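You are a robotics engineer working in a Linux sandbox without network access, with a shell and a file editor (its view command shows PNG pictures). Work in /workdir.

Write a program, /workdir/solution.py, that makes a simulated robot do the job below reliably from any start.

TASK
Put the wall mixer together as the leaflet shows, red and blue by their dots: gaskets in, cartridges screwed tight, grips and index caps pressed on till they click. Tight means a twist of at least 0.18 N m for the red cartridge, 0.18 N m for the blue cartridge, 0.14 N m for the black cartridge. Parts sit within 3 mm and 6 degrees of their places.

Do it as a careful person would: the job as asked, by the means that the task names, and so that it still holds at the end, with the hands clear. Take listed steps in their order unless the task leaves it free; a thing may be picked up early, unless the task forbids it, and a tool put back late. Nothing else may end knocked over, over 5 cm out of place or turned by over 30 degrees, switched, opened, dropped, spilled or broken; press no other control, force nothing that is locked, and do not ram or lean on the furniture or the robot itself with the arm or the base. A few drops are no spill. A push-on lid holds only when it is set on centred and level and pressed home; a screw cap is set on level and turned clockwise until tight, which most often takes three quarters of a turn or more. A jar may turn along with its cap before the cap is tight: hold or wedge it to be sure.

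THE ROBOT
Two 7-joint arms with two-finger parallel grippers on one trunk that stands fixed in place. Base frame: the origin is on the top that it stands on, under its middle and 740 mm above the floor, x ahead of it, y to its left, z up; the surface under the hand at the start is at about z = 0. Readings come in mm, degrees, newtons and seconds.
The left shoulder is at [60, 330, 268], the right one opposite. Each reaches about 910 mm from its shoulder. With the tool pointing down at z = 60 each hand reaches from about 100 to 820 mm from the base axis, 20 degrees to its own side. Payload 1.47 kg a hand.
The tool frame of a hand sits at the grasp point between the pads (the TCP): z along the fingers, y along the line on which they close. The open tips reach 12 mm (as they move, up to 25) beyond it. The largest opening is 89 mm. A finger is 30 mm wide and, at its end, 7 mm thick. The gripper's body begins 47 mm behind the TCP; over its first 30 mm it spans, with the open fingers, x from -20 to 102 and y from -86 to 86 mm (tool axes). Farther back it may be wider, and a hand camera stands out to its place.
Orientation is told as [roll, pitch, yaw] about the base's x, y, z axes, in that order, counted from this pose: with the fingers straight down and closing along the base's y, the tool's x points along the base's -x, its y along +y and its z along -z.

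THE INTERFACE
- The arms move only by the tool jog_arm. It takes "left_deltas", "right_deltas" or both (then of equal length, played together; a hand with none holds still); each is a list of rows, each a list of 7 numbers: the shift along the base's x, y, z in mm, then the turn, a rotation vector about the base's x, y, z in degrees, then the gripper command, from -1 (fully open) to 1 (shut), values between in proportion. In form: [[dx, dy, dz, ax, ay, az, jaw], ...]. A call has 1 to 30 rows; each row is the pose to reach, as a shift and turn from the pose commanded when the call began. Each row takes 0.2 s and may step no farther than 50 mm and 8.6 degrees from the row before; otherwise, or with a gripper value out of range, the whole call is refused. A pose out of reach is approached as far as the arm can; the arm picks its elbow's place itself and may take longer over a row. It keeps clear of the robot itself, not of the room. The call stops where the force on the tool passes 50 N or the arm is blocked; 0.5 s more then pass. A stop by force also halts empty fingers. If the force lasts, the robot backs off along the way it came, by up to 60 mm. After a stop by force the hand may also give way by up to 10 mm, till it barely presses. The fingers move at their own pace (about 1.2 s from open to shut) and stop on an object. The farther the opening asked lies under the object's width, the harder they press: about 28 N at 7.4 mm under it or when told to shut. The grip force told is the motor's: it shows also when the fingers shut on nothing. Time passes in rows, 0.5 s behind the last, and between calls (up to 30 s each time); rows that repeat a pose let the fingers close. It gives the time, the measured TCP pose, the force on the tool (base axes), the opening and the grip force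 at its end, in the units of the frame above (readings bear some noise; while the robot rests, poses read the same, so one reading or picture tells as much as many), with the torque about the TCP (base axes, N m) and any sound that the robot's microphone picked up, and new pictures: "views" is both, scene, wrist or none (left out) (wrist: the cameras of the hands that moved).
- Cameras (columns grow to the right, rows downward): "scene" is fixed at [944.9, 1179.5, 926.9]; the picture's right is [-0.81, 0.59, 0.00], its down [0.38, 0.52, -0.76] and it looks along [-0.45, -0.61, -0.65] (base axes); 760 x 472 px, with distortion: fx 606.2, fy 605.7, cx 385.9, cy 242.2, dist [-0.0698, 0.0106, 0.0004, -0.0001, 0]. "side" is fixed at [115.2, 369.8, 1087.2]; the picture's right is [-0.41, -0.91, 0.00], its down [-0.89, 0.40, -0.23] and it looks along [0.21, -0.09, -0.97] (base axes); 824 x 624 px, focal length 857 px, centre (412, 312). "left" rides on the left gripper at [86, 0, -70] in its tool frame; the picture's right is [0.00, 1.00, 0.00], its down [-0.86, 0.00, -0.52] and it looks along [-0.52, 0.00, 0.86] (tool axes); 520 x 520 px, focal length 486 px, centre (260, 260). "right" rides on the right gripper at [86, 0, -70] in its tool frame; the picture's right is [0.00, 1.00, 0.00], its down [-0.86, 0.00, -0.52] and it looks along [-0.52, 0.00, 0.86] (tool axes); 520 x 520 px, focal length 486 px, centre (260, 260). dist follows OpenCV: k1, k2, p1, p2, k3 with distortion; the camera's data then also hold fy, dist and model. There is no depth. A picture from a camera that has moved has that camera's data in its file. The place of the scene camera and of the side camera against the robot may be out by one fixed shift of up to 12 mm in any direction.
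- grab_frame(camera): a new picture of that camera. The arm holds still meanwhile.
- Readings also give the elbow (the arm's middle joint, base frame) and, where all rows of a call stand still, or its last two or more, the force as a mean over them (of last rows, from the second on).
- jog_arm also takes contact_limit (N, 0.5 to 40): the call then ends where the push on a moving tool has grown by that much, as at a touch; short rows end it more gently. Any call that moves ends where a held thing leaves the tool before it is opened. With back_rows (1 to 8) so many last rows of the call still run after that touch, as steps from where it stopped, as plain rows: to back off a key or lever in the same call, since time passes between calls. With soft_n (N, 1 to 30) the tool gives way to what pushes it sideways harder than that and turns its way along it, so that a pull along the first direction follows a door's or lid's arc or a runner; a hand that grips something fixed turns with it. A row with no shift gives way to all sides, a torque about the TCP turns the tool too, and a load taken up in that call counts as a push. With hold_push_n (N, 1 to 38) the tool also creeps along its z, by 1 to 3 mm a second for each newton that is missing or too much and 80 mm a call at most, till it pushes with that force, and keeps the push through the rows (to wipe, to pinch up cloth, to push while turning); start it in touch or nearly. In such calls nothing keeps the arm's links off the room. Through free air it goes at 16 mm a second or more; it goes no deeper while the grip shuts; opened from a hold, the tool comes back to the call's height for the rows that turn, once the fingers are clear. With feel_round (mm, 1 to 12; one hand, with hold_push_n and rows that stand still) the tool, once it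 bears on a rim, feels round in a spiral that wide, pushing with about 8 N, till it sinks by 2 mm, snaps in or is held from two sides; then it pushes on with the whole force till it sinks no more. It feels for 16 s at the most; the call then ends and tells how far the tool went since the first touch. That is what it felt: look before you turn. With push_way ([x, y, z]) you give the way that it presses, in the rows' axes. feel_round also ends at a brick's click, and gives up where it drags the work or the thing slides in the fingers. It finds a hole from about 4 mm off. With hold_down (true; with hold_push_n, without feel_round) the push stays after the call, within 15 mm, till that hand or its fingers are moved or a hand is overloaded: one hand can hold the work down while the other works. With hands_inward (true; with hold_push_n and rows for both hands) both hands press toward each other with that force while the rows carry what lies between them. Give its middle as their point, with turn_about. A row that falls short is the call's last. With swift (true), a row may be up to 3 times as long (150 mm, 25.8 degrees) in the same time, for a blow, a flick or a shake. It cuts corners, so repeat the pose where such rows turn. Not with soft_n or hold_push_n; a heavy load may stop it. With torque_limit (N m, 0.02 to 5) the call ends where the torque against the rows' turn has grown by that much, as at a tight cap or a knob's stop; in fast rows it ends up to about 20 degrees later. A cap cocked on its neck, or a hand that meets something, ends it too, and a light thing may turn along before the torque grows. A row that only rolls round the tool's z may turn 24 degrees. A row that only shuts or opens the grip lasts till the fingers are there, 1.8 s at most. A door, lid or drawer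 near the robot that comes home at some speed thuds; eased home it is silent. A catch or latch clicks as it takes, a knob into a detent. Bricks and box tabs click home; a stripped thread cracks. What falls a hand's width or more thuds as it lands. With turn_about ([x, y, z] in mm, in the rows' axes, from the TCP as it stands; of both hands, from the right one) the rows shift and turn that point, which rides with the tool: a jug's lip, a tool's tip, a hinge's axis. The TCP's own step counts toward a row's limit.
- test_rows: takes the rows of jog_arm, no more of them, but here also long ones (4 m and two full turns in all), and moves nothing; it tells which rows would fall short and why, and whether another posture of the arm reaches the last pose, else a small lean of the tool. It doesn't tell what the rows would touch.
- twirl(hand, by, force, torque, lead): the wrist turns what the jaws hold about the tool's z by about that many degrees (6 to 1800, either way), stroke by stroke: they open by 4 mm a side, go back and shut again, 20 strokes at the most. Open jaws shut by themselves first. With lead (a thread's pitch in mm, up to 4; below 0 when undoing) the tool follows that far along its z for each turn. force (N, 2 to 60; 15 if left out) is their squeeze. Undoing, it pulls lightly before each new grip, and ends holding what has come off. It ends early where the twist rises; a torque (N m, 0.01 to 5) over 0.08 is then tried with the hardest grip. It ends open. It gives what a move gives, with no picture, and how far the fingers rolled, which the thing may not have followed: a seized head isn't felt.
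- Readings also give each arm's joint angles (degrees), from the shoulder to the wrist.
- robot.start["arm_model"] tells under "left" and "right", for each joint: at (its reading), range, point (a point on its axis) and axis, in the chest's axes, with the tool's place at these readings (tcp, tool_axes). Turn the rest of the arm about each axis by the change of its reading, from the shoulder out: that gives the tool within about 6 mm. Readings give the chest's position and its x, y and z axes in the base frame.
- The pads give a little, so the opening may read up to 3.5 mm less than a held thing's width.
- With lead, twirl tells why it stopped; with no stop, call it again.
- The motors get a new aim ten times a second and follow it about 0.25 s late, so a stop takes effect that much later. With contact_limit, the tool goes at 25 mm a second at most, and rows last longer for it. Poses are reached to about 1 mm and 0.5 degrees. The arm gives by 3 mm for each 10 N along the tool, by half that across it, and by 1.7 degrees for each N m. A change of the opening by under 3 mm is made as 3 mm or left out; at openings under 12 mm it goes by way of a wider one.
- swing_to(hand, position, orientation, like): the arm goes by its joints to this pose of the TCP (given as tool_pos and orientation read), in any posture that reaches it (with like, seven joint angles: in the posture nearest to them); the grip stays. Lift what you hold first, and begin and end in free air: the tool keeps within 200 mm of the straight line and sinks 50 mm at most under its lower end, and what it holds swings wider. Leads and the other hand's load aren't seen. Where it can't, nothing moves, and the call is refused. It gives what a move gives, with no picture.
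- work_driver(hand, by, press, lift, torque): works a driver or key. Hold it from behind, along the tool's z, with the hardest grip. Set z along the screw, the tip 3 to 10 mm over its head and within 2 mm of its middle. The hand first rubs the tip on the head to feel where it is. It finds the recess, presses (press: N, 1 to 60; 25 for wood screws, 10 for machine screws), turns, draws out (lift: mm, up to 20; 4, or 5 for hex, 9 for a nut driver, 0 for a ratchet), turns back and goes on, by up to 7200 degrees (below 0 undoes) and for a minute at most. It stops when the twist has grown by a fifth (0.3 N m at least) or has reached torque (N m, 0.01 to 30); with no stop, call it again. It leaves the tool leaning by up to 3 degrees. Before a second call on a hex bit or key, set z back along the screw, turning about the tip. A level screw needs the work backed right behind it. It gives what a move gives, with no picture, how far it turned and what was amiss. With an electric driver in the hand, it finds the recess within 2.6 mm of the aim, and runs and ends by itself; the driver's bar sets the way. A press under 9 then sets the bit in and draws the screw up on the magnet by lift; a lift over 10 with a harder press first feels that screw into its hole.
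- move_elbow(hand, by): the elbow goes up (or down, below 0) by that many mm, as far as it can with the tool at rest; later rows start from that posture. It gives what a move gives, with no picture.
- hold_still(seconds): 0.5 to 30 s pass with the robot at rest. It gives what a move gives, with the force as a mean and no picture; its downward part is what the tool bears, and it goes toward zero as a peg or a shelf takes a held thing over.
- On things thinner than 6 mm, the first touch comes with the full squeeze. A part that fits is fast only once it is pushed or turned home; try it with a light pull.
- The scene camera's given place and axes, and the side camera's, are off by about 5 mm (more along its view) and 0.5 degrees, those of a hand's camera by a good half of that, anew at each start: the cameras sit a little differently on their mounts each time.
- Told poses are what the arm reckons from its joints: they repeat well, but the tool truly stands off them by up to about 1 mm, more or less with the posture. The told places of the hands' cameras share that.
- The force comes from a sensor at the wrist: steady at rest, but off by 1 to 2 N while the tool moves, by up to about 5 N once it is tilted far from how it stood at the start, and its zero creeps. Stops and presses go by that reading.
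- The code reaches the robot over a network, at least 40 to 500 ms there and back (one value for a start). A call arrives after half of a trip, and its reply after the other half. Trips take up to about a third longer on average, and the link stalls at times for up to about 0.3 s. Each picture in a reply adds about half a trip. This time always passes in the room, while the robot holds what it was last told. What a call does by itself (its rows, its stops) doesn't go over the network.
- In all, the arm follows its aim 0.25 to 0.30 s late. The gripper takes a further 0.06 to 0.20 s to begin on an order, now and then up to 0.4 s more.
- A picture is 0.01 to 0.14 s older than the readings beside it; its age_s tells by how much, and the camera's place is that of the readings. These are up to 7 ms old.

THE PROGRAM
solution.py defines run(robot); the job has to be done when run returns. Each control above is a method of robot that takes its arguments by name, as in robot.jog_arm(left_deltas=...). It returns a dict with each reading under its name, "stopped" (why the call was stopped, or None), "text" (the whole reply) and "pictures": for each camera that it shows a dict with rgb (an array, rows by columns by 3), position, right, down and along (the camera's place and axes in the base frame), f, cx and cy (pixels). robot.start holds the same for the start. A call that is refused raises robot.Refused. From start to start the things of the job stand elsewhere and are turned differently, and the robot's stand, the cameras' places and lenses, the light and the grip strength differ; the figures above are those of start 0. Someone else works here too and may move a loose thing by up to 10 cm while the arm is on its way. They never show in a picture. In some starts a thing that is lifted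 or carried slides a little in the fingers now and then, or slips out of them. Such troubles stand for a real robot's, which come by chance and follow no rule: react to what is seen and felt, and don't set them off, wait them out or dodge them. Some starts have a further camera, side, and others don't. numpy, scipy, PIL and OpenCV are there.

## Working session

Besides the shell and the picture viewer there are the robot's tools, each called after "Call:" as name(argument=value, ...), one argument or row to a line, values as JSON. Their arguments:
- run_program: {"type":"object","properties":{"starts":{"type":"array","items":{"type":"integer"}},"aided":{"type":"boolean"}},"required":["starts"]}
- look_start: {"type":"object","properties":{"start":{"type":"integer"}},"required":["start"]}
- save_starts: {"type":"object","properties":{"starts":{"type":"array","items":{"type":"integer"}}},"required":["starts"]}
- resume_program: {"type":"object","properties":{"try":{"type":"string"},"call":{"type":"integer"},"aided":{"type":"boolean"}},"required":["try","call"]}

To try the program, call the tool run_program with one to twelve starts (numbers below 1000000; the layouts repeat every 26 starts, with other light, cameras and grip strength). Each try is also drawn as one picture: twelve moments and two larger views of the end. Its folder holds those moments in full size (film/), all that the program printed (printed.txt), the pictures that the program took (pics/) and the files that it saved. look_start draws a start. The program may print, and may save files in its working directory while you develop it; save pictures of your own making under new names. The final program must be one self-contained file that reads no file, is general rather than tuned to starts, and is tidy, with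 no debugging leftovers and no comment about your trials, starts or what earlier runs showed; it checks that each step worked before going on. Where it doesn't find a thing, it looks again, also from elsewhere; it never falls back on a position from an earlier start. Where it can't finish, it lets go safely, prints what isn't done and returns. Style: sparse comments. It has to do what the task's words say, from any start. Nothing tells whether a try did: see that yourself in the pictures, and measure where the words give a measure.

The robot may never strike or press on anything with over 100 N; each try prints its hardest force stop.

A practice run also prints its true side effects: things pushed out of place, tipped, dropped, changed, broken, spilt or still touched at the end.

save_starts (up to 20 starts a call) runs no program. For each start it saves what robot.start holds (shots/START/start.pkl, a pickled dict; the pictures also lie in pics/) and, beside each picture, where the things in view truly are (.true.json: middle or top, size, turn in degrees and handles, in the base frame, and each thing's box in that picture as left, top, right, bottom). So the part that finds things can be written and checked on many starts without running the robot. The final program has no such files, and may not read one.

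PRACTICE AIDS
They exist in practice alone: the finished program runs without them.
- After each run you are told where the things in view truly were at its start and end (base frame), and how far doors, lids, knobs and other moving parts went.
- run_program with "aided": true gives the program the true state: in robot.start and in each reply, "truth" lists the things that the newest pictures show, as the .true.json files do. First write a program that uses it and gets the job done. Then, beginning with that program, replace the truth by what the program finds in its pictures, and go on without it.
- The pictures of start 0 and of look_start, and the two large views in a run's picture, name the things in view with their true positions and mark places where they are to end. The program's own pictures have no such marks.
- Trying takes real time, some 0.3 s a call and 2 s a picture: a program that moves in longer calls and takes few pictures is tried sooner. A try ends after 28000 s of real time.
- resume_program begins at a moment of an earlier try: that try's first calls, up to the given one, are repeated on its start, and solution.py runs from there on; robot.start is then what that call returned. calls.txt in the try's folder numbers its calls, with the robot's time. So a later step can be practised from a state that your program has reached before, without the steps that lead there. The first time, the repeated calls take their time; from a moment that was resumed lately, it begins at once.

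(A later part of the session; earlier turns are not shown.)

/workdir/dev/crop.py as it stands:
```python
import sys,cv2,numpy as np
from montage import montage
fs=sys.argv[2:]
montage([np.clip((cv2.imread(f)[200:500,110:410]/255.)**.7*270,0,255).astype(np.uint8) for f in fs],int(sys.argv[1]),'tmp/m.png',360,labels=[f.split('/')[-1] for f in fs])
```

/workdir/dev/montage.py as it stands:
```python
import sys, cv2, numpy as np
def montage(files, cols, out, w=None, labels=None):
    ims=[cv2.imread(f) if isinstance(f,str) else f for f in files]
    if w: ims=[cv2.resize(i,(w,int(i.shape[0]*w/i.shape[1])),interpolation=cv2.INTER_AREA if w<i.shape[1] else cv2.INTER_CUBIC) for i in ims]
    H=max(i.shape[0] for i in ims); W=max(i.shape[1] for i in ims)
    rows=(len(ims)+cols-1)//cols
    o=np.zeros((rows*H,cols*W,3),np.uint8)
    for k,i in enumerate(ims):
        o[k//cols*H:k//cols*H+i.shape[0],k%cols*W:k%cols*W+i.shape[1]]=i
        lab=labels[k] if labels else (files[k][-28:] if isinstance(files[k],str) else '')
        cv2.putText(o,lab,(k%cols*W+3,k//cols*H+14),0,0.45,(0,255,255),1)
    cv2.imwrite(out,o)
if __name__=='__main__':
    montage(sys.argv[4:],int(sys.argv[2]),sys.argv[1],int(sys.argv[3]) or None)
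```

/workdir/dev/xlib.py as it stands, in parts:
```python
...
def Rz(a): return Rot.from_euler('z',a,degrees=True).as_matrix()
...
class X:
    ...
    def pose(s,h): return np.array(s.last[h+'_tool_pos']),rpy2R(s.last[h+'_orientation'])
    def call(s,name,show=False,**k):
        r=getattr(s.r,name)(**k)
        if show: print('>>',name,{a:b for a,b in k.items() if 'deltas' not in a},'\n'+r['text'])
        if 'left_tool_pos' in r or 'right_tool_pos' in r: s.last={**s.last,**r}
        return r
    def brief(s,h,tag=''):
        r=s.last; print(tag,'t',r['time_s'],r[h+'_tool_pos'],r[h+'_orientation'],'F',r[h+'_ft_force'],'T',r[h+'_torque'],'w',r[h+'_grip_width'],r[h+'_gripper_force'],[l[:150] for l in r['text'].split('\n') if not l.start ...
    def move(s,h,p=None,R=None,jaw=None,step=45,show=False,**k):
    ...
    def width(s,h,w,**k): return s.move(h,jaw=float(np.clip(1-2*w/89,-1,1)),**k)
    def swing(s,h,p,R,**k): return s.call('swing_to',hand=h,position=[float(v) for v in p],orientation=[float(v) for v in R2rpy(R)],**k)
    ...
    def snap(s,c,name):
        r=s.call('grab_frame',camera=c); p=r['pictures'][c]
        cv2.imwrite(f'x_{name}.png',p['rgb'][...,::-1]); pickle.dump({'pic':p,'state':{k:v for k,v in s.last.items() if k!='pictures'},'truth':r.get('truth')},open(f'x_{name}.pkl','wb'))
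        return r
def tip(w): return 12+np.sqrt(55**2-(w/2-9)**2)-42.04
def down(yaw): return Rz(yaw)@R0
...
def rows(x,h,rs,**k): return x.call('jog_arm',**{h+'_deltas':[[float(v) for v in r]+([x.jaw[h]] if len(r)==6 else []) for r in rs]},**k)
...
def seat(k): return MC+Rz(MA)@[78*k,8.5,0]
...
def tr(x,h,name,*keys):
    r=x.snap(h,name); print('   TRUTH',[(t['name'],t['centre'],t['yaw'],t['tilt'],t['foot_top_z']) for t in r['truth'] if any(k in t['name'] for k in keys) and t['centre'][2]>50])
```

View /workdir/tmp/m.png

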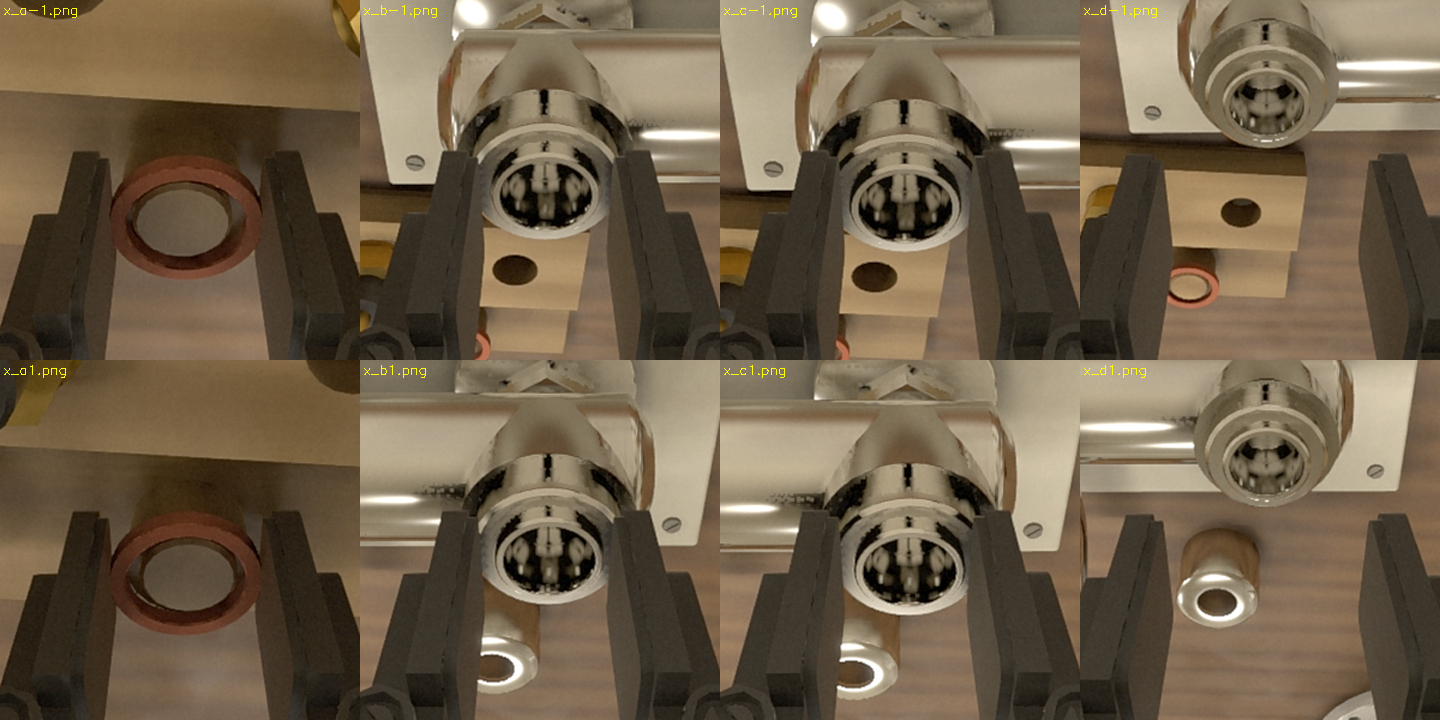

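```bash
cd /workdir && cat > dev/e5.py <<'E'
def run(robot):
    x=X(robot); h='left'
    x.move('right',[400,-330,380])
    x.width(h,42)
    R=down(135)
    for k,g,tz,w in ((0,[406,497,0.],15,28),(1,[353,452,0.],8,28)):
        g=np.array(g)
        x.swing(h,g+Z*100,R)
        x.move(h,g+Z*(tz+tip(31)),R); x.brief(h,f'at gasket {tz}')
        x.width(h,w); x.brief(h,'grip'); x.call('hold_still',seconds=4); x.brief(h,'still'); x.snap(h,f'{k}0')
        for i in range(1,5):
            rows(x,h,[[0,0,2,0,0,0]]); x.brief(h,'  up'); x.snap(h,f'{k}{i}')
        x.move(h,g+Z*100,R); x.brief(h,'  up')
        if k==0: x.width(h,42)
E
cat dev/xlib.py dev/e5.py > solution.py
```

```text
(no output)
```

Call:
run_program(
  starts=[0],
  aided=true,
)

```text
start 0: the program ran to its end; ended at 47 s after 31 calls; force stops 0; side effects: none; picture: runs/008_start0/film.png
truly, at the start (base frame, mm): fibre gasket middle [406.0, 497.0, 20.0], turned -139.0 degrees; chrome sleeve middle [261.0, 297.0, 16.0], turned -178.0 degrees; fibre gasket middle [353.0, 452.0, 20.0], turned -139.0 degrees; chrome sleeve middle [233.0, -25.0, 16.0], turned -16.0 degrees; chrome sleeve middle [109.0, 13.0, 16.0], turned 147.0 degrees; red cartridge middle [511.0, 384.0, 13.0], turned -83.0 degrees; red banded grip middle [54.0, 178.0, 15.0], turned -73.0 degrees; red index cap middle [598.0, 659.0, 5.0], turned -50.0 degrees; blue cartridge middle [712.0, 387.0, 13.0], turned 91.0 degrees; blue banded grip middle [272.0, 60.0, 15.0], turned -170.0 degrees; blue index cap middle [664.0, 550.0, 5.0], turned -54.0 degrees; black cartridge middle [415.0, 433.0, 32.0], turned -105.0 degrees; black diverter grip middle [204.0, 100.0, 14.0], turned 55.0 degrees; wall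 mixer leaflet middle [520.0, 14.0, 133.0], turned -129.0 degrees; cartridge block middle [397.0, 455.0, 11.0], turned -139.0 degrees
truly, at the end (base frame, mm): fibre gasket middle [407.0, 497.0, 20.0], turned -140.0 degrees; chrome sleeve middle [261.0, 297.0, 16.0], turned -178.0 degrees; fibre gasket middle [353.0, 452.0, 20.0], turned -140.0 degrees; chrome sleeve middle [233.0, -25.0, 16.0], turned -16.0 degrees; chrome sleeve middle [109.0, 13.0, 16.0], turned 147.0 degrees; red cartridge middle [511.0, 384.0, 13.0], turned -83.0 degrees; red banded grip middle [54.0, 178.0, 15.0], turned -73.0 degrees; red index cap middle [598.0, 659.0, 5.0], turned -50.0 degrees; blue cartridge middle [712.0, 387.0, 13.0], turned 91.0 degrees; blue banded grip middle [272.0, 60.0, 15.0], turned -170.0 degrees; blue index cap middle [664.0, 550.0, 5.0], turned -54.0 degrees; black cartridge middle [415.0, 433.0, 32.0], turned -105.0 degrees; black diverter grip middle [204.0, 100.0, 14.0], turned 55.0 degrees; cartridge block middle [397.0, 455.0, 11.0], turned -139.0 degrees
at gasket 15 t 11.1 [405.7, 497.9, 40.0] [0.1, 0.2, 135.3] F [-0.2, -0.3, -0.1] T [0.04, -0.02, 0.01] w 41.7 0.1 []
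grip t 12.6 [405.7, 498.1, 40.0] [0.1, 0.3, 135.4] F [-0.1, -0.3, 0.0] T [0.04, -0.01, 0.01] w 31.6 10.2 []
still t 17.5 [405.7, 498.1, 40.0] [0.1, 0.3, 135.4] F [-0.2, -0.3, -0.2] T [0.04, -0.03, 0.01] w 31.6 10.4 []
  up t 19.2 [405.6, 498.5, 42.2] [0.1, 0.3, 135.4] F [0.2, -0.3, 0.0] T [0.04, 0.02, 0.0] w 30.8 6.7 []
  up t 20.9 [405.7, 498.1, 44.1] [0.1, 0.3, 135.4] F [-0.1, -0.4, -0.5] T [0.05, -0.01, 0.0] w 30.4 5.3 []
  up t 22.8 [405.7, 498.4, 46.7] [0.1, 0.3, 135.4] F [-0.6, 0.2, 1.7] T [0.01, -0.02, 0.0] w 27.7 0.4 ['stopped in row 1 (left hand): the held thing left the tool; the commanded pose is now the measured one']
  up t 24.5 [405.6, 498.4, 48.9] [0.1, 0.3, 135.4] F [-0.1, -0.5, -0.6] T [0.06, -0.02, 0.0] w 27.7 0.0 []
  up t 26.4 [406.4, 496.9, 100.6] [0.0, -0.1, 135.0] F [0.1, 0.1, -0.4] T [-0.01, 0.02, 0.0] w 27.7 0.1 []
at gasket 8 t 30.8 [353.3, 452.3, 32.8] [0.0, -0.1, 135.0] F [-0.5, -0.5, -0.1] T [0.06, -0.08, 0.0] w 41.7 0.1 []
grip t 32.3 [353.3, 452.3, 32.8] [0.4, 0.1, 135.0] F [-0.2, -0.4, 0.0] T [0.05, -0.06, 0.0] w 31.6 9.4 []
still t 37.2 [353.3, 452.3, 32.8] [0.4, 0.1, 135.0] F [-0.1, -0.4, -0.1] T [0.05, -0.04, 0.0] w 31.6 9.2 []
  up t 39.0 [353.3, 452.4, 34.5] [0.4, 0.1, 135.0] F [0.1, -0.6, -0.2] T [0.08, 0.02, 0.0] w 30.8 7.5 []
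  up t 40.9 [353.4, 452.3, 36.8] [0.4, 0.1, 135.0] F [0.0, -0.5, -0.4] T [0.07, -0.01, 0.0] w 31.2 7.1 ['stopped in row 1 (left hand): the held thing left the tool; the commanded pose is now the measured one']
  up t 42.9 [353.4, 452.4, 38.6] [0.4, 0.1, 135.0] F [0.1, 0.1, -0.5] T [-0.02, 0.02, 0.0] w 30.8 6.2 []
  up t 44.5 [353.5, 452.5, 40.7] [0.4, 0.1, 135.0] F [-0.2, -0.3, -0.4] T [0.04, -0.03, 0.0] w 30.8 6.1 []
  up t 46.6 [353.1, 451.7, 100.1] [-0.1, -0.1, 135.1] F [0.2, -0.1, -0.7] T [0.0, 0.01, 0.0] w 27.7 0.1 ['stopped in row 2 (left hand): the held thing left the tool; the commanded pose is now the measured one']
```

```bash
cd /workdir && ./py dev/crop.py 5 runs/008_start0/x_??.png
```

```text
(no output)
```

View /workdir/tmp/m.png

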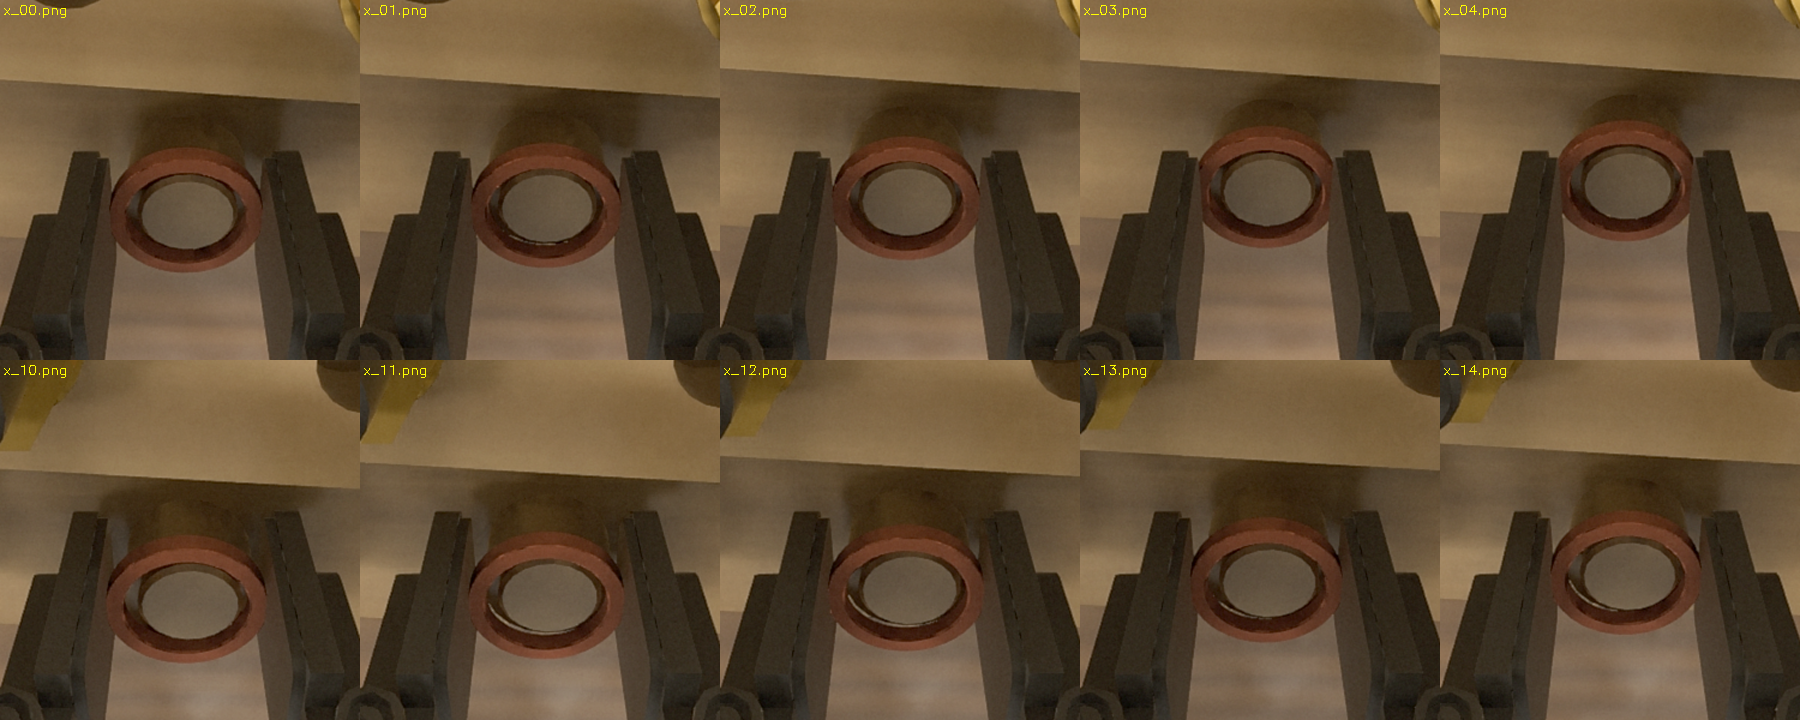

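```bash
cd /workdir && cat > dev/e5.py <<'E'
def run(robot):
    x=X(robot); h='left'
    x.move('right',[400,-330,380])
    x.width(h,42)
    G=[t for t in robot.start['truth'] if 'gasket' in t['name']][0]; g0=np.array(G['centre'])*[1,1,0]
    def gt(n):
        return min([t for t in x.snap(h,n)['truth'] if 'gasket' in t['name']],key=lambda t:np.linalg.norm(t['centre']-g0))
    x.swing(h,g0+Z*100,down(135))
    for dy,w in ((13,28),(13,30.5),(13,0),(0,31),(0,0),(13,25)):
        R=down(G['yaw']-90+dy); g=np.array(G['centre'])*[1,1,0]
        x.move(h,g+Z*(8+tip(31)),R)
        x.width(h,w); a=(x.last['left_grip_width'],x.last['left_gripper_force'])
        rows(x,h,[[0,0,3,0,0,0],[0,0,7,0,0,0],[0,0,7,0,0,0]]); t=gt(f'{dy}_{w}')
        print(dy,w,a,x.last['left_grip_width'],x.last['left_gripper_force'],t['centre'],t['yaw'],t['tilt'],bool(x.last['stopped']))
        x.move(h,g+Z*(8+tip(31)),R); x.width(h,42); G=gt('t')
E
cat dev/xlib.py dev/e5.py > solution.py
```

```text
(no output)
```

Call:
run_program(
  starts=[0,4],
  aided=true,
)

```text
start 0: the program ran to its end; ended at 62 s after 45 calls; force stops 0; side effects: none; picture: runs/009_start0/film.png
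truly, at the start (base frame, mm): fibre gasket middle [406.0, 497.0, 20.0], turned -139.0 degrees; chrome sleeve middle [261.0, 297.0, 16.0], turned -178.0 degrees; fibre gasket middle [353.0, 452.0, 20.0], turned -139.0 degrees; chrome sleeve middle [233.0, -25.0, 16.0], turned -16.0 degrees; chrome sleeve middle [109.0, 13.0, 16.0], turned 147.0 degrees; red cartridge middle [511.0, 384.0, 13.0], turned -83.0 degrees; red banded grip middle [54.0, 178.0, 15.0], turned -73.0 degrees; red index cap middle [598.0, 659.0, 5.0], turned -50.0 degrees; blue cartridge middle [712.0, 387.0, 13.0], turned 91.0 degrees; blue banded grip middle [272.0, 60.0, 15.0], turned -170.0 degrees; blue index cap middle [664.0, 550.0, 5.0], turned -54.0 degrees; black cartridge middle [415.0, 433.0, 32.0], turned -105.0 degrees; black diverter grip middle [204.0, 100.0, 14.0], turned 55.0 degrees; wall mixer leaflet middle [520.0, 14.0, 133.0], turned -129.0 degrees; cartridge block middle [397.0, 455.0, 11.0], turned -139.0 degrees
truly, at the end (base frame, mm): fibre gasket middle [407.0, 498.0, 20.0], turned -140.0 degrees; chrome sleeve middle [261.0, 297.0, 16.0], turned -178.0 degrees; fibre gasket middle [354.0, 451.0, 20.0], turned -139.0 degrees; chrome sleeve middle [233.0, -25.0, 16.0], turned -16.0 degrees; chrome sleeve middle [109.0, 13.0, 16.0], turned 147.0 degrees; red cartridge middle [511.0, 384.0, 13.0], turned -83.0 degrees; red index cap middle [598.0, 659.0, 5.0], turned -50.0 degrees; blue cartridge middle [712.0, 387.0, 13.0], turned 91.0 degrees; blue banded grip middle [272.0, 60.0, 15.0], turned -170.0 degrees; blue index cap middle [664.0, 550.0, 5.0], turned -54.0 degrees; black cartridge middle [416.0, 433.0, 32.0], turned -105.0 degrees; black diverter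 grip middle [204.0, 100.0, 14.0], turned 55.0 degrees; cartridge block middle [396.0, 456.0, 11.0], turned -139.0 degrees
13 28 (30.8, 8.6) 30.0 4.2 [406.0, 498.0, 21.0] -139.0 0 False
13 30.5 (30.8, 0.6) 30.8 0.4 [406.0, 497.0, 27.0] -139.0 0 False
13 0 (30.8, 27.7) 28.9 28.9 [407.0, 498.0, 21.0] -140.0 1 False
0 31 (31.6, 17.9) 31.2 0.7 [406.0, 497.0, 21.0] -140.0 1 True
0 0 (31.6, 27.9) 27.7 27.8 [406.0, 498.0, 22.0] -140.0 4 False
13 25 (30.8, 16.6) 30.8 17.3 [406.0, 498.0, 20.0] -140.0 0 False

start 4: the program ran to its end; ended at 50 s after 45 calls; force stops 1, the hardest at 52 N; side effects: none; picture: runs/009_start4/film.png
truly, at the start (base frame, mm): fibre gasket middle [312.0, 550.0, 20.0], turned -130.0 degrees; chrome sleeve middle [143.0, 145.0, 16.0], turned -170.0 degrees; fibre gasket middle [268.0, 496.0, 20.0], turned -130.0 degrees; chrome sleeve middle [280.0, 79.0, 16.0], turned 15.0 degrees; chrome sleeve middle [35.0, 223.0, 16.0], turned -52.0 degrees; red cartridge middle [446.0, 404.0, 13.0], turned 114.0 degrees; red banded grip middle [148.0, -108.0, 15.0], turned 86.0 degrees; red index cap middle [415.0, 659.0, 5.0], turned 147.0 degrees; blue cartridge middle [553.0, 524.0, 13.0], turned -56.0 degrees; blue banded grip middle [76.0, 53.0, 15.0], turned -133.0 degrees; blue index cap middle [722.0, 475.0, 5.0], turned -144.0 degrees; black cartridge middle [332.0, 488.0, 32.0], turned -96.0 degrees; black diverter grip middle [300.0, -50.0, 14.0], turned 119.0 degrees; wall mixer leaflet middle [589.0, 124.0, 133.0], turned -144.0 degrees; cartridge block middle [310.0, 506.0, 11.0], turned -130.0 degrees
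truly, at the end (base frame, mm): fibre gasket middle [313.0, 552.0, 20.0], turned -129.0 degrees; chrome sleeve middle [143.0, 145.0, 16.0], turned -170.0 degrees; fibre gasket middle [269.0, 496.0, 20.0], turned -129.0 degrees; chrome sleeve middle [280.0, 79.0, 16.0], turned 15.0 degrees; chrome sleeve middle [35.0, 223.0, 16.0], turned -52.0 degrees; red cartridge middle [446.0, 404.0, 13.0], turned 114.0 degrees; red banded grip middle [148.0, -108.0, 15.0], turned 86.0 degrees; red index cap middle [415.0, 659.0, 5.0], turned 147.0 degrees; blue cartridge middle [553.0, 524.0, 13.0], turned -56.0 degrees; blue banded grip middle [76.0, 53.0, 15.0], turned -133.0 degrees; blue index cap middle [722.0, 475.0, 5.0], turned -144.0 degrees; black cartridge middle [333.0, 489.0, 32.0], turned -95.0 degrees; black diverter grip middle [300.0, -50.0, 14.0], turned 119.0 degrees; cartridge block middle [310.0, 508.0, 11.0], turned -129.0 degrees
13 28 (30.8, 10.5) 28.5 1.7 [312.0, 550.0, 21.0] -130.0 0 True
13 30.5 (30.8, 0.5) 30.8 1.0 [312.0, 550.0, 27.0] -130.0 0 False
13 0 (30.8, 28.3) 27.7 28.2 [312.0, 550.0, 20.0] -130.0 0 False
0 31 (31.6, 2.5) 31.6 2.0 [314.0, 550.0, 21.0] -132.0 2 False
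0 0 (31.6, 27.6) 28.5 28.8 [312.0, 551.0, 21.0] -128.0 0 False
13 25 (30.8, 27.0) 30.8 19.4 [313.0, 551.0, 20.0] -129.0 0 False
```

```bash
cd /workdir && grep -v -E "(jog_arm|grab_frame|swing_to)$" runs/009_start4/calls.txt; cat > dev/e5.py <<'E'
def run(robot):
    x=X(robot); h='left'
    oc=x.call
    def call(n,**k):
        r=oc(n,**k)
        if r['stopped']: print('  !',n,r['time_s'],r['stopped'][:110])
        return r
    x.call=call
    x.move('right',[400,-330,380])
    x.width(h,40)
    G=[t for t in robot.start['truth'] if 'gasket' in t['name']][0]; g0=np.array(G['centre'])*[1,1,0]
    def gt(n):
        return min([t for t in x.snap(h,n)['truth'] if 'gasket' in t['name']],key=lambda t:np.linalg.norm(t['centre']-g0))
    wf=lambda:(x.last['left_grip_width'],x.last['left_gripper_force'])
    x.swing(h,g0+Z*100,down(135))
    for dy,w,w2 in ((13,30.9,0),(13,30.6,0),(13,30.3,0),(13,30,0),(13,29.6,0),(13,29.2,0),(0,31.6,0),(0,31.3,0),(13,30.5,27),(13,30.5,1)):
        R=down(G['yaw']-90+dy); g=np.array(G['centre'])*[1,1,0]
        x.move(h,g+Z*(12+tip(31)),R)
        x.width(h,w); a=wf()
        rows(x,h,[[0,0,3,0,0,0],[0,0,7,0,0,0],[0,0,7,0,0,0]]); t=gt(f'{dy}_{w}')
        print(dy,w,a,wf(),t['centre'],t['yaw'],t['tilt'])
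        if w2:
            x.width(h,w2); x.call('hold_still',seconds=2); t=gt(f'sq{w2}'); print('  squeezed',wf(),t['centre'],t['yaw'],t['tilt'])
            rows(x,h,[[0,0,3,0,0,0]]); t=gt(f'sq{w2}b'); print('  up',wf(),t['centre'],t['yaw'],t['tilt'])
        if t['centre'][2]>23: x.move(h,g+Z*(12+tip(31)),R)
        x.width(h,40); G=gt('t')
E
cat dev/xlib.py dev/e5.py > solution.py
```

```text
(no output)
```

Call:
run_program(
  starts=[4],
  aided=true,
)

```text
start 4: the program ran to its end; ended at 75 s after 76 calls; force stops 1, the hardest at 52 N; side effects: none; picture: runs/010_start4/film.png
truly, at the start (base frame, mm): fibre gasket middle [312.0, 550.0, 20.0], turned -130.0 degrees; chrome sleeve middle [143.0, 145.0, 16.0], turned -170.0 degrees; fibre gasket middle [268.0, 496.0, 20.0], turned -130.0 degrees; chrome sleeve middle [280.0, 79.0, 16.0], turned 15.0 degrees; chrome sleeve middle [35.0, 223.0, 16.0], turned -52.0 degrees; red cartridge middle [446.0, 404.0, 13.0], turned 114.0 degrees; red banded grip middle [148.0, -108.0, 15.0], turned 86.0 degrees; red index cap middle [415.0, 659.0, 5.0], turned 147.0 degrees; blue cartridge middle [553.0, 524.0, 13.0], turned -56.0 degrees; blue banded grip middle [76.0, 53.0, 15.0], turned -133.0 degrees; blue index cap middle [722.0, 475.0, 5.0], turned -144.0 degrees; black cartridge middle [332.0, 488.0, 32.0], turned -96.0 degrees; black diverter grip middle [300.0, -50.0, 14.0], turned 119.0 degrees; wall mixer leaflet middle [589.0, 124.0, 133.0], turned -144.0 degrees; cartridge block middle [310.0, 506.0, 11.0], turned -130.0 degrees
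truly, at the end (base frame, mm): fibre gasket middle [321.0, 558.0, 20.0], turned -33.0 degrees; chrome sleeve middle [143.0, 145.0, 16.0], turned -170.0 degrees; fibre gasket middle [263.0, 477.0, 20.0], turned -126.0 degrees; chrome sleeve middle [280.0, 79.0, 16.0], turned 15.0 degrees; chrome sleeve middle [35.0, 223.0, 16.0], turned -52.0 degrees; red cartridge middle [446.0, 404.0, 13.0], turned 114.0 degrees; red banded grip middle [148.0, -108.0, 15.0], turned 86.0 degrees; red index cap middle [415.0, 659.0, 5.0], turned 147.0 degrees; blue cartridge middle [553.0, 524.0, 13.0], turned -56.0 degrees; blue banded grip middle [76.0, 53.0, 15.0], turned -133.0 degrees; blue index cap middle [722.0, 475.0, 5.0], turned -144.0 degrees; black cartridge middle [329.0, 473.0, 32.0], turned -103.0 degrees; black diverter grip middle [300.0, -50.0, 14.0], turned 119.0 degrees; cartridge block middle [305.0, 491.0, 11.0], turned -126.0 degrees
  ! jog_arm 2.6 stopped in row 9 (right hand): the force on the tool passed its limit at 52 N (the readings are from after the
13 30.9 (31.2, 0.0) (31.2, 0.0) [312.0, 550.0, 20.0] -130.0 0
13 30.6 (31.2, 1.8) (30.8, 1.2) [312.0, 550.0, 26.0] -130.0 1
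13 30.3 (31.2, 2.3) (30.8, 1.4) [312.0, 550.0, 20.0] -130.0 0
13 30 (31.2, 2.8) (30.8, 2.2) [311.0, 550.0, 20.0] -130.0 1
  ! jog_arm 33.9 stopped in row 3 (left hand): the held thing left the tool; the commanded pose is now the measured one
13 29.6 (31.2, 5.4) (29.6, 1.1) [311.0, 551.0, 20.0] -130.0 0
  ! jog_arm 38.8 stopped in row 3 (left hand): the held thing left the tool; the commanded pose is now the measured one
13 29.2 (31.2, 8.2) (30.0, 3.4) [311.0, 551.0, 22.0] -130.0 4
0 31.6 (32.0, 0.4) (32.0, 0.3) [311.0, 551.0, 27.0] -130.0 0
0 31.3 (32.0, 3.0) (31.2, 1.2) [311.0, 551.0, 24.0] -130.0 5
13 30.5 (31.2, 1.0) (30.8, 0.6) [311.0, 552.0, 23.0] -131.0 2
  squeezed (31.2, 16.6) [311.0, 552.0, 21.0] -132.0 3
  ! jog_arm 62.0 stopped in row 1 (left hand): the held thing left the tool; the commanded pose is now the measured one
  up (25.0, 0.1) [313.0, 556.0, 19.0] -134.0 24
13 30.5 (31.2, 0.5) (30.8, 0.1) [320.0, 562.0, 17.0] -123.0 47
  squeezed (8.2, 27.8) [322.0, 564.0, 18.0] -122.0 55
  up (6.2, 27.5) [321.0, 563.0, 19.0] -122.0 65
```

```bash
cd /workdir && cat > dev/e5.py <<'E'
def run(robot):
    x=X(robot); h='left'
    oc=x.call
    def call(n,**k):
        r=oc(n,**k)
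        if r['stopped']: print('  !',n,r['time_s'],r['stopped'][:90])
        return r
    x.call=call
    x.move('right',[450,-150,380])
    x.width(h,40)
    G=[t for t in robot.start['truth'] if 'gasket' in t['name']][0]; g0=np.array(G['centre'])*[1,1,0]
    def gt(n):
        return min([t for t in x.snap(h,n)['truth'] if 'gasket' in t['name']],key=lambda t:np.linalg.norm(t['centre']-g0))
    wf=lambda:(x.last['left_grip_width'],x.last['left_gripper_force'],x.last['left_ft_force'][2])
    x.swing(h,g0+Z*100,down(135))
    for name,dy,tilt,roll,depth,step,kw in (('limit',13,0,0,12,1,dict(contact_limit=1.5)),('tilt',13,20,0,10,3,{}),('roll',13,0,3,12,3,{}),('vertex',6,0,0,12,3,{}),('slow',13,0,0,12,.25,{}),('fast',13,0,0,12,7,{}),('deep',13,0,0,16.5,3,{})):
        R=down(G['yaw']-90+dy)@Rot.from_euler('yx',[tilt,roll],degrees=True).as_matrix(); g=np.array(G['centre'])*[1,1,0]+Z*20
        p=g-R[:,2]*(tip(31)-depth)
        x.move(h,p+Z*20,R); x.move(h,p,R)
        x.width(h,26); a=wf()
        rows(x,h,[[0,0,z,0,0,0] for z in np.arange(step,7.01,step)],**kw); b=wf(); t=gt(name)
        print(name,a,b,(x.pose(h)[0]-p).round(1),t['centre'],t['yaw'],t['tilt'])
        if t['centre'][2]>23: x.move(h,p,R)
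        x.width(h,40); G=gt('t')
E
cat dev/xlib.py dev/e5.py > solution.py
```

```text
(no output)
```

Call:
run_program(
  starts=[0],
  aided=true,
)

```text
start 0: the program ran to its end; ended at 76 s after 52 calls; force stops 0; side effects: none; picture: runs/011_start0/film.png
truly, at the start (base frame, mm): fibre gasket middle [406.0, 497.0, 20.0], turned -139.0 degrees; chrome sleeve middle [261.0, 297.0, 16.0], turned -178.0 degrees; fibre gasket middle [353.0, 452.0, 20.0], turned -139.0 degrees; chrome sleeve middle [233.0, -25.0, 16.0], turned -16.0 degrees; chrome sleeve middle [109.0, 13.0, 16.0], turned 147.0 degrees; red cartridge middle [511.0, 384.0, 13.0], turned -83.0 degrees; red banded grip middle [54.0, 178.0, 15.0], turned -73.0 degrees; red index cap middle [598.0, 659.0, 5.0], turned -50.0 degrees; blue cartridge middle [712.0, 387.0, 13.0], turned 91.0 degrees; blue banded grip middle [272.0, 60.0, 15.0], turned -170.0 degrees; blue index cap middle [664.0, 550.0, 5.0], turned -54.0 degrees; black cartridge middle [415.0, 433.0, 32.0], turned -105.0 degrees; black diverter grip middle [204.0, 100.0, 14.0], turned 55.0 degrees; wall mixer leaflet middle [520.0, 14.0, 133.0], turned -129.0 degrees; cartridge block middle [397.0, 455.0, 11.0], turned -139.0 degrees
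truly, at the end (base frame, mm): fibre gasket middle [406.0, 498.0, 20.0], turned -139.0 degrees; chrome sleeve middle [261.0, 297.0, 16.0], turned -178.0 degrees; fibre gasket middle [353.0, 451.0, 20.0], turned -139.0 degrees; chrome sleeve middle [233.0, -25.0, 16.0], turned -16.0 degrees; chrome sleeve middle [109.0, 13.0, 16.0], turned 147.0 degrees; red cartridge middle [511.0, 384.0, 13.0], turned -83.0 degrees; red index cap middle [598.0, 659.0, 5.0], turned -50.0 degrees; blue cartridge middle [712.0, 387.0, 13.0], turned 91.0 degrees; blue banded grip middle [272.0, 60.0, 15.0], turned -170.0 degrees; blue index cap middle [664.0, 550.0, 5.0], turned -54.0 degrees; black cartridge middle [415.0, 433.0, 32.0], turned -105.0 degrees; black diverter grip middle [204.0, 100.0, 14.0], turned 55.0 degrees; cartridge block middle [395.0, 456.0, 11.0], turned -139.0 degrees; wall mixer leaflet middle [520.0, 14.0, 133.0], turned -129.0 degrees
  ! jog_arm 14.7 stopped in row 5 (left hand): the force on the tool changed by as much as was asked; the c
limit (31.2, 16.0, 0.1) (30.0, 10.9, -0.7) [ 0.2 -0.2  3.4] [406.0, 497.0, 20.0] -139.0 1
tilt (30.8, 15.9, -0.5) (30.8, 16.4, -0.6) [ 0.2 -0.5  5.3] [406.0, 497.0, 21.0] -139.0 0
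roll (31.2, 16.3, -0.3) (30.8, 16.0, -0.8) [-0.3  0.1  6.1] [406.0, 497.0, 21.0] -139.0 1
vertex (31.6, 16.8, -0.3) (31.2, 28.5, -0.6) [-0.1  0.2  6. ] [406.0, 497.0, 20.0] -139.0 0
slow (30.8, 16.1, -0.2) (30.8, 15.2, -0.7) [0.7 0.1 7.2] [406.0, 498.0, 21.0] -139.0 0
  ! jog_arm 64.7 stopped in row 1 (left hand): the held thing left the tool; the commanded pose is now the 
fast (30.8, 16.2, 0.0) (27.3, 6.5, -0.6) [ 0.1 -0.4  7.2] [406.0, 498.0, 21.0] -139.0 0
  ! jog_arm 73.4 stopped in row 2 (left hand): the held thing left the tool; the commanded pose is now the 
deep (30.8, 17.0, 3.0) (28.9, 5.2, -0.5) [-0.2 -0.4  5.9] [406.0, 498.0, 21.0] -139.0 0
```

```bash
cd /workdir && cat > dev/e5.py <<'E'
def run(robot):
    x=X(robot); h='left'
    oc=x.call
    def call(n,**k):
        r=oc(n,**k)
        if r['stopped']: print('  !',n,r['time_s'],r['stopped'][:90])
        return r
    x.call=call
    x.move('right',[450,-150,380])
    wf=lambda:(x.last['left_grip_width'],x.last['left_gripper_force'],x.last['left_tool_pos'])
    def gt(n):
        t=min([t for t in x.snap(h,n)['truth'] if 'gasket' in t['name']],key=lambda t:np.linalg.norm(t['centre']-x.pose(h)[0])); print(n,wf(),t['centre'],t['yaw'],t['tilt']); return t
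    for k,G in zip((-1,1),[t for t in robot.start['truth'] if 'gasket' in t['name']]):
        x.width(h,38)
        R=down(G['yaw']-90+13); g=np.array(G['centre'])*[1,1,0]
        x.swing(h,g+Z*150,R); x.move(h,g+Z*(16+tip(31)),R)
        for w in np.arange(31.4,30,-.15):
            x.width(h,w); print(round(w,2),wf()[:2],end='; ')
            if x.last['left_gripper_force']>=.3: break
            x.width(h,35)
        x.move(h,g+Z*(16+tip(31)+20),R,step=4); gt(f'up{k}')
        x.move(h,g+Z*150,R,step=25); gt(f'high{k}')
        x.move(h,seat(k)+Z*150,R,step=25); x.move(h,seat(k)+Z*(99+tip(31)),R,step=10); gt(f'over{k}'); print(seat(k))
        if k==1: x.width(h,26); x.call('hold_still',seconds=2); gt('squeezed')
        rows(x,h,[[0,0,-.5*i,0,0,0] for i in range(1,16)],contact_limit=3); gt(f'down{k}')
        x.width(h,42); x.move(h,seat(k)+Z*160,R); gt(f'end{k}')
E
cat dev/xlib.py dev/e5.py > solution.py
```

```text
(no output)
```

Call:
run_program(
  starts=[0],
  aided=true,
)

```text
start 0: the program ran to its end; ended at 78 s after 50 calls; force stops 0; side effects: none; picture: runs/012_start0/film.png
truly, at the start (base frame, mm): fibre gasket middle [406.0, 497.0, 20.0], turned -139.0 degrees; chrome sleeve middle [261.0, 297.0, 16.0], turned -178.0 degrees; fibre gasket middle [353.0, 452.0, 20.0], turned -139.0 degrees; chrome sleeve middle [233.0, -25.0, 16.0], turned -16.0 degrees; chrome sleeve middle [109.0, 13.0, 16.0], turned 147.0 degrees; red cartridge middle [511.0, 384.0, 13.0], turned -83.0 degrees; red banded grip middle [54.0, 178.0, 15.0], turned -73.0 degrees; red index cap middle [598.0, 659.0, 5.0], turned -50.0 degrees; blue cartridge middle [712.0, 387.0, 13.0], turned 91.0 degrees; blue banded grip middle [272.0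, 60.0, 15.0], turned -170.0 degrees; blue index cap middle [664.0, 550.0, 5.0], turned -54.0 degrees; black cartridge middle [415.0, 433.0, 32.0], turned -105.0 degrees; black diverter grip middle [204.0, 100.0, 14.0], turned 55.0 degrees; wall mixer leaflet middle [520.0, 14.0, 133.0], turned -129.0 degrees; cartridge block middle [397.0, 455.0, 11.0], turned -139.0 degrees
truly, at the end (base frame, mm): fibre gasket middle [445.0, 303.0, 98.0], turned -139.0 degrees; chrome sleeve middle [261.0, 297.0, 16.0], turned -178.0 degrees; fibre gasket middle [353.0, 452.0, 20.0], turned -139.0 degrees; chrome sleeve middle [233.0, -25.0, 16.0], turned -16.0 degrees; chrome sleeve middle [109.0, 13.0, 16.0], turned 147.0 degrees; red cartridge middle [511.0, 384.0, 13.0], turned -83.0 degrees; red banded grip middle [54.0, 178.0, 15.0], turned -73.0 degrees; red index cap middle [598.0, 659.0, 5.0], turned -50.0 degrees; blue cartridge middle [712.0, 387.0, 13.0], turned 91.0 degrees; blue banded grip middle [272.0, 60.0, 15.0], turned -170.0 degrees; blue index cap middle [664.0, 550.0, 5.0], turned -54.0 degrees; black cartridge middle [415.0, 433.0, 32.0], turned -105.0 degrees; black diverter grip middle [204.0, 100.0, 14.0], turned 55.0 degrees; wall mixer leaflet middle [520.0, 14.0, 133.0], turned -129.0 degrees; cartridge block middle [397.0, 455.0, 11.0], turned -139.0 degrees
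31.4 (31.6, 0.0); 31.25 (31.6, 0.0); 31.1 (31.2, 1.5); up-1 (31.2, 1.6, [406.0, 497.7, 60.1]) [407.0, 497.0, 39.0] -139.0 0
high-1 (31.2, 1.7, [406.2, 497.0, 150.6]) [407.0, 496.0, 130.0] -139.0 0
over-1 (31.2, 1.9, [444.7, 303.1, 124.0]) [445.0, 303.0, 103.0] -139.0 0
[444.57182713 302.73727888   0.        ]
  ! jog_arm 30.7 stopped in row 9 (left hand): the force on the tool changed by as much as was asked; the c
down-1 (30.8, 0.8, [444.2, 302.9, 120.6]) [445.0, 303.0, 99.0] -138.0 4
end-1 (42.1, 0.1, [444.9, 302.1, 160.7]) [445.0, 303.0, 98.0] -139.0 0
31.4 (31.2, 0.1); 31.25 (31.2, 0.1); 31.1 (31.2, 0.1); 30.95 (31.2, 0.1); 30.8 (31.2, 0.1); 30.65 (31.2, 1.9); up1 (30.0, 0.1, [353.5, 452.0, 60.7]) [353.0, 452.0, 20.0] -139.0 0
high1 (30.0, 0.1, [353.1, 451.9, 150.5]) [353.0, 452.0, 20.0] -139.0 0
over1 (30.0, 0.1, [334.8, 193.5, 123.8]) [445.0, 303.0, 98.0] -139.0 0
[334.35947372 192.33240056   0.        ]
squeezed (26.1, 0.1, [334.4, 193.7, 123.7]) [445.0, 303.0, 98.0] -139.0 0
  ! jog_arm 74.2 stopped in row 8 (left hand): the force on the tool changed by as much as was asked; the c
down1 (26.5, 0.1, [334.7, 193.3, 121.2]) [445.0, 303.0, 98.0] -139.0 0
end1 (42.5, 0.0, [333.7, 192.3, 160.1]) [445.0, 303.0, 98.0] -139.0 0
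```

```bash
cd /workdir && sed -n 18,24p runs/012_start0/calls.txt; cat > dev/e6.py <<'E'
def run(robot):
    x=X(robot); h='left'; x.jaw[h]=1-2*42/89
    az=np.radians(91); a=np.array([np.cos(az),np.sin(az),0]); ax=a*np.sin(np.radians(100))+Z*np.cos(np.radians(100))
    c=np.array([712,387,13.]); gp=c-3.5*ax; th=np.radians(55)
    tz=-(np.sin(th)*a+np.cos(th)*Z); tx=-np.cos(th)*a+np.sin(th)*Z; R=np.array([tx,np.cross(tz,tx),tz]).T
    p=gp-tz*(tip(30)-8)
    x.width(h,46); x.move(h,[520,420,200]); x.swing(h,p+Z*100,R); x.brief(h,'pre'); print(x.last['left_joint angles']); x.snap(h,'a0')
    x.move(h,p+Z*15,R); x.move(h,p,R,step=3,contact_limit=4); x.brief(h,'at'); x.width(h,0); x.brief(h,'grip'); x.snap(h,'a1')
    p,R=x.pose(h); foot=R.T@(c-26*ax-p); foot[1]=0; axis=R.T@ax; axis[1]=0; print(foot,axis)
    x.move(h,p+Z*150,R); x.brief(h,'lift'); tr(x,h,'a2','blue c')
    Rp=Rot.align_vectors([Z,[np.cos(np.radians(135)),np.sin(np.radians(135)),0]],[axis,[0,1,0]],weights=[np.inf,1])[0].as_matrix()
    if Rp[0,2]>0: Rp=Rz(180)@Rp
    x.swing(h,seat(-1)+Z*160-Rp@foot,Rp); x.brief(h,'up'); print(x.last['left_joint angles'])
    x.move(h,seat(-1)+Z*102-Rp@foot,Rp); x.brief(h,'over'); tr(x,h,'a3','blue c'); x.snap('scene','s0')
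    x.move(h,seat(-1)+Z*86-Rp@foot,Rp,step=.8,contact_limit=3); x.brief(h,'in'); print(x.pose(h)[0]+Rp@foot); tr(x,h,'a4','blue c')
    x.width(h,44); x.move(h,x.pose(h)[0]+Z*70); tr(x,h,'a5','blue c')
    R=down(165); x.swing(h,seat(-1)+Z*190,R); r=x.snap(h,'a6'); t=[t for t in r['truth'] if 'blue c' in t['name']][0]
    R=down(165+((t['yaw']+105+30)%60-30))
    x.move(h,seat(-1)+Z*(t['foot_top_z'][0]+17.5+tip(28)),R); x.width(h,20); x.brief(h,'regrip'); tr(x,h,'a7','blue c')
    for i in range(3):
        r=x.call('twirl',hand=h,by=1800,force=15,torque=0.25,lead=2); x.brief(h,'twirl'); tr(x,h,'a8','blue c')
        if r['stopped']: break
    x.move(h,seat(-1)+Z*220)
E
cat dev/xlib.py dev/e6.py > solution.py
```

```text
18 31.0 s grab_frame
19 32.8 s jog_arm
20 34.0 s jog_arm
21 34.3 s grab_frame
22 35.9 s jog_arm
23 37.9 s swing_to
24 39.5 s jog_arm
```

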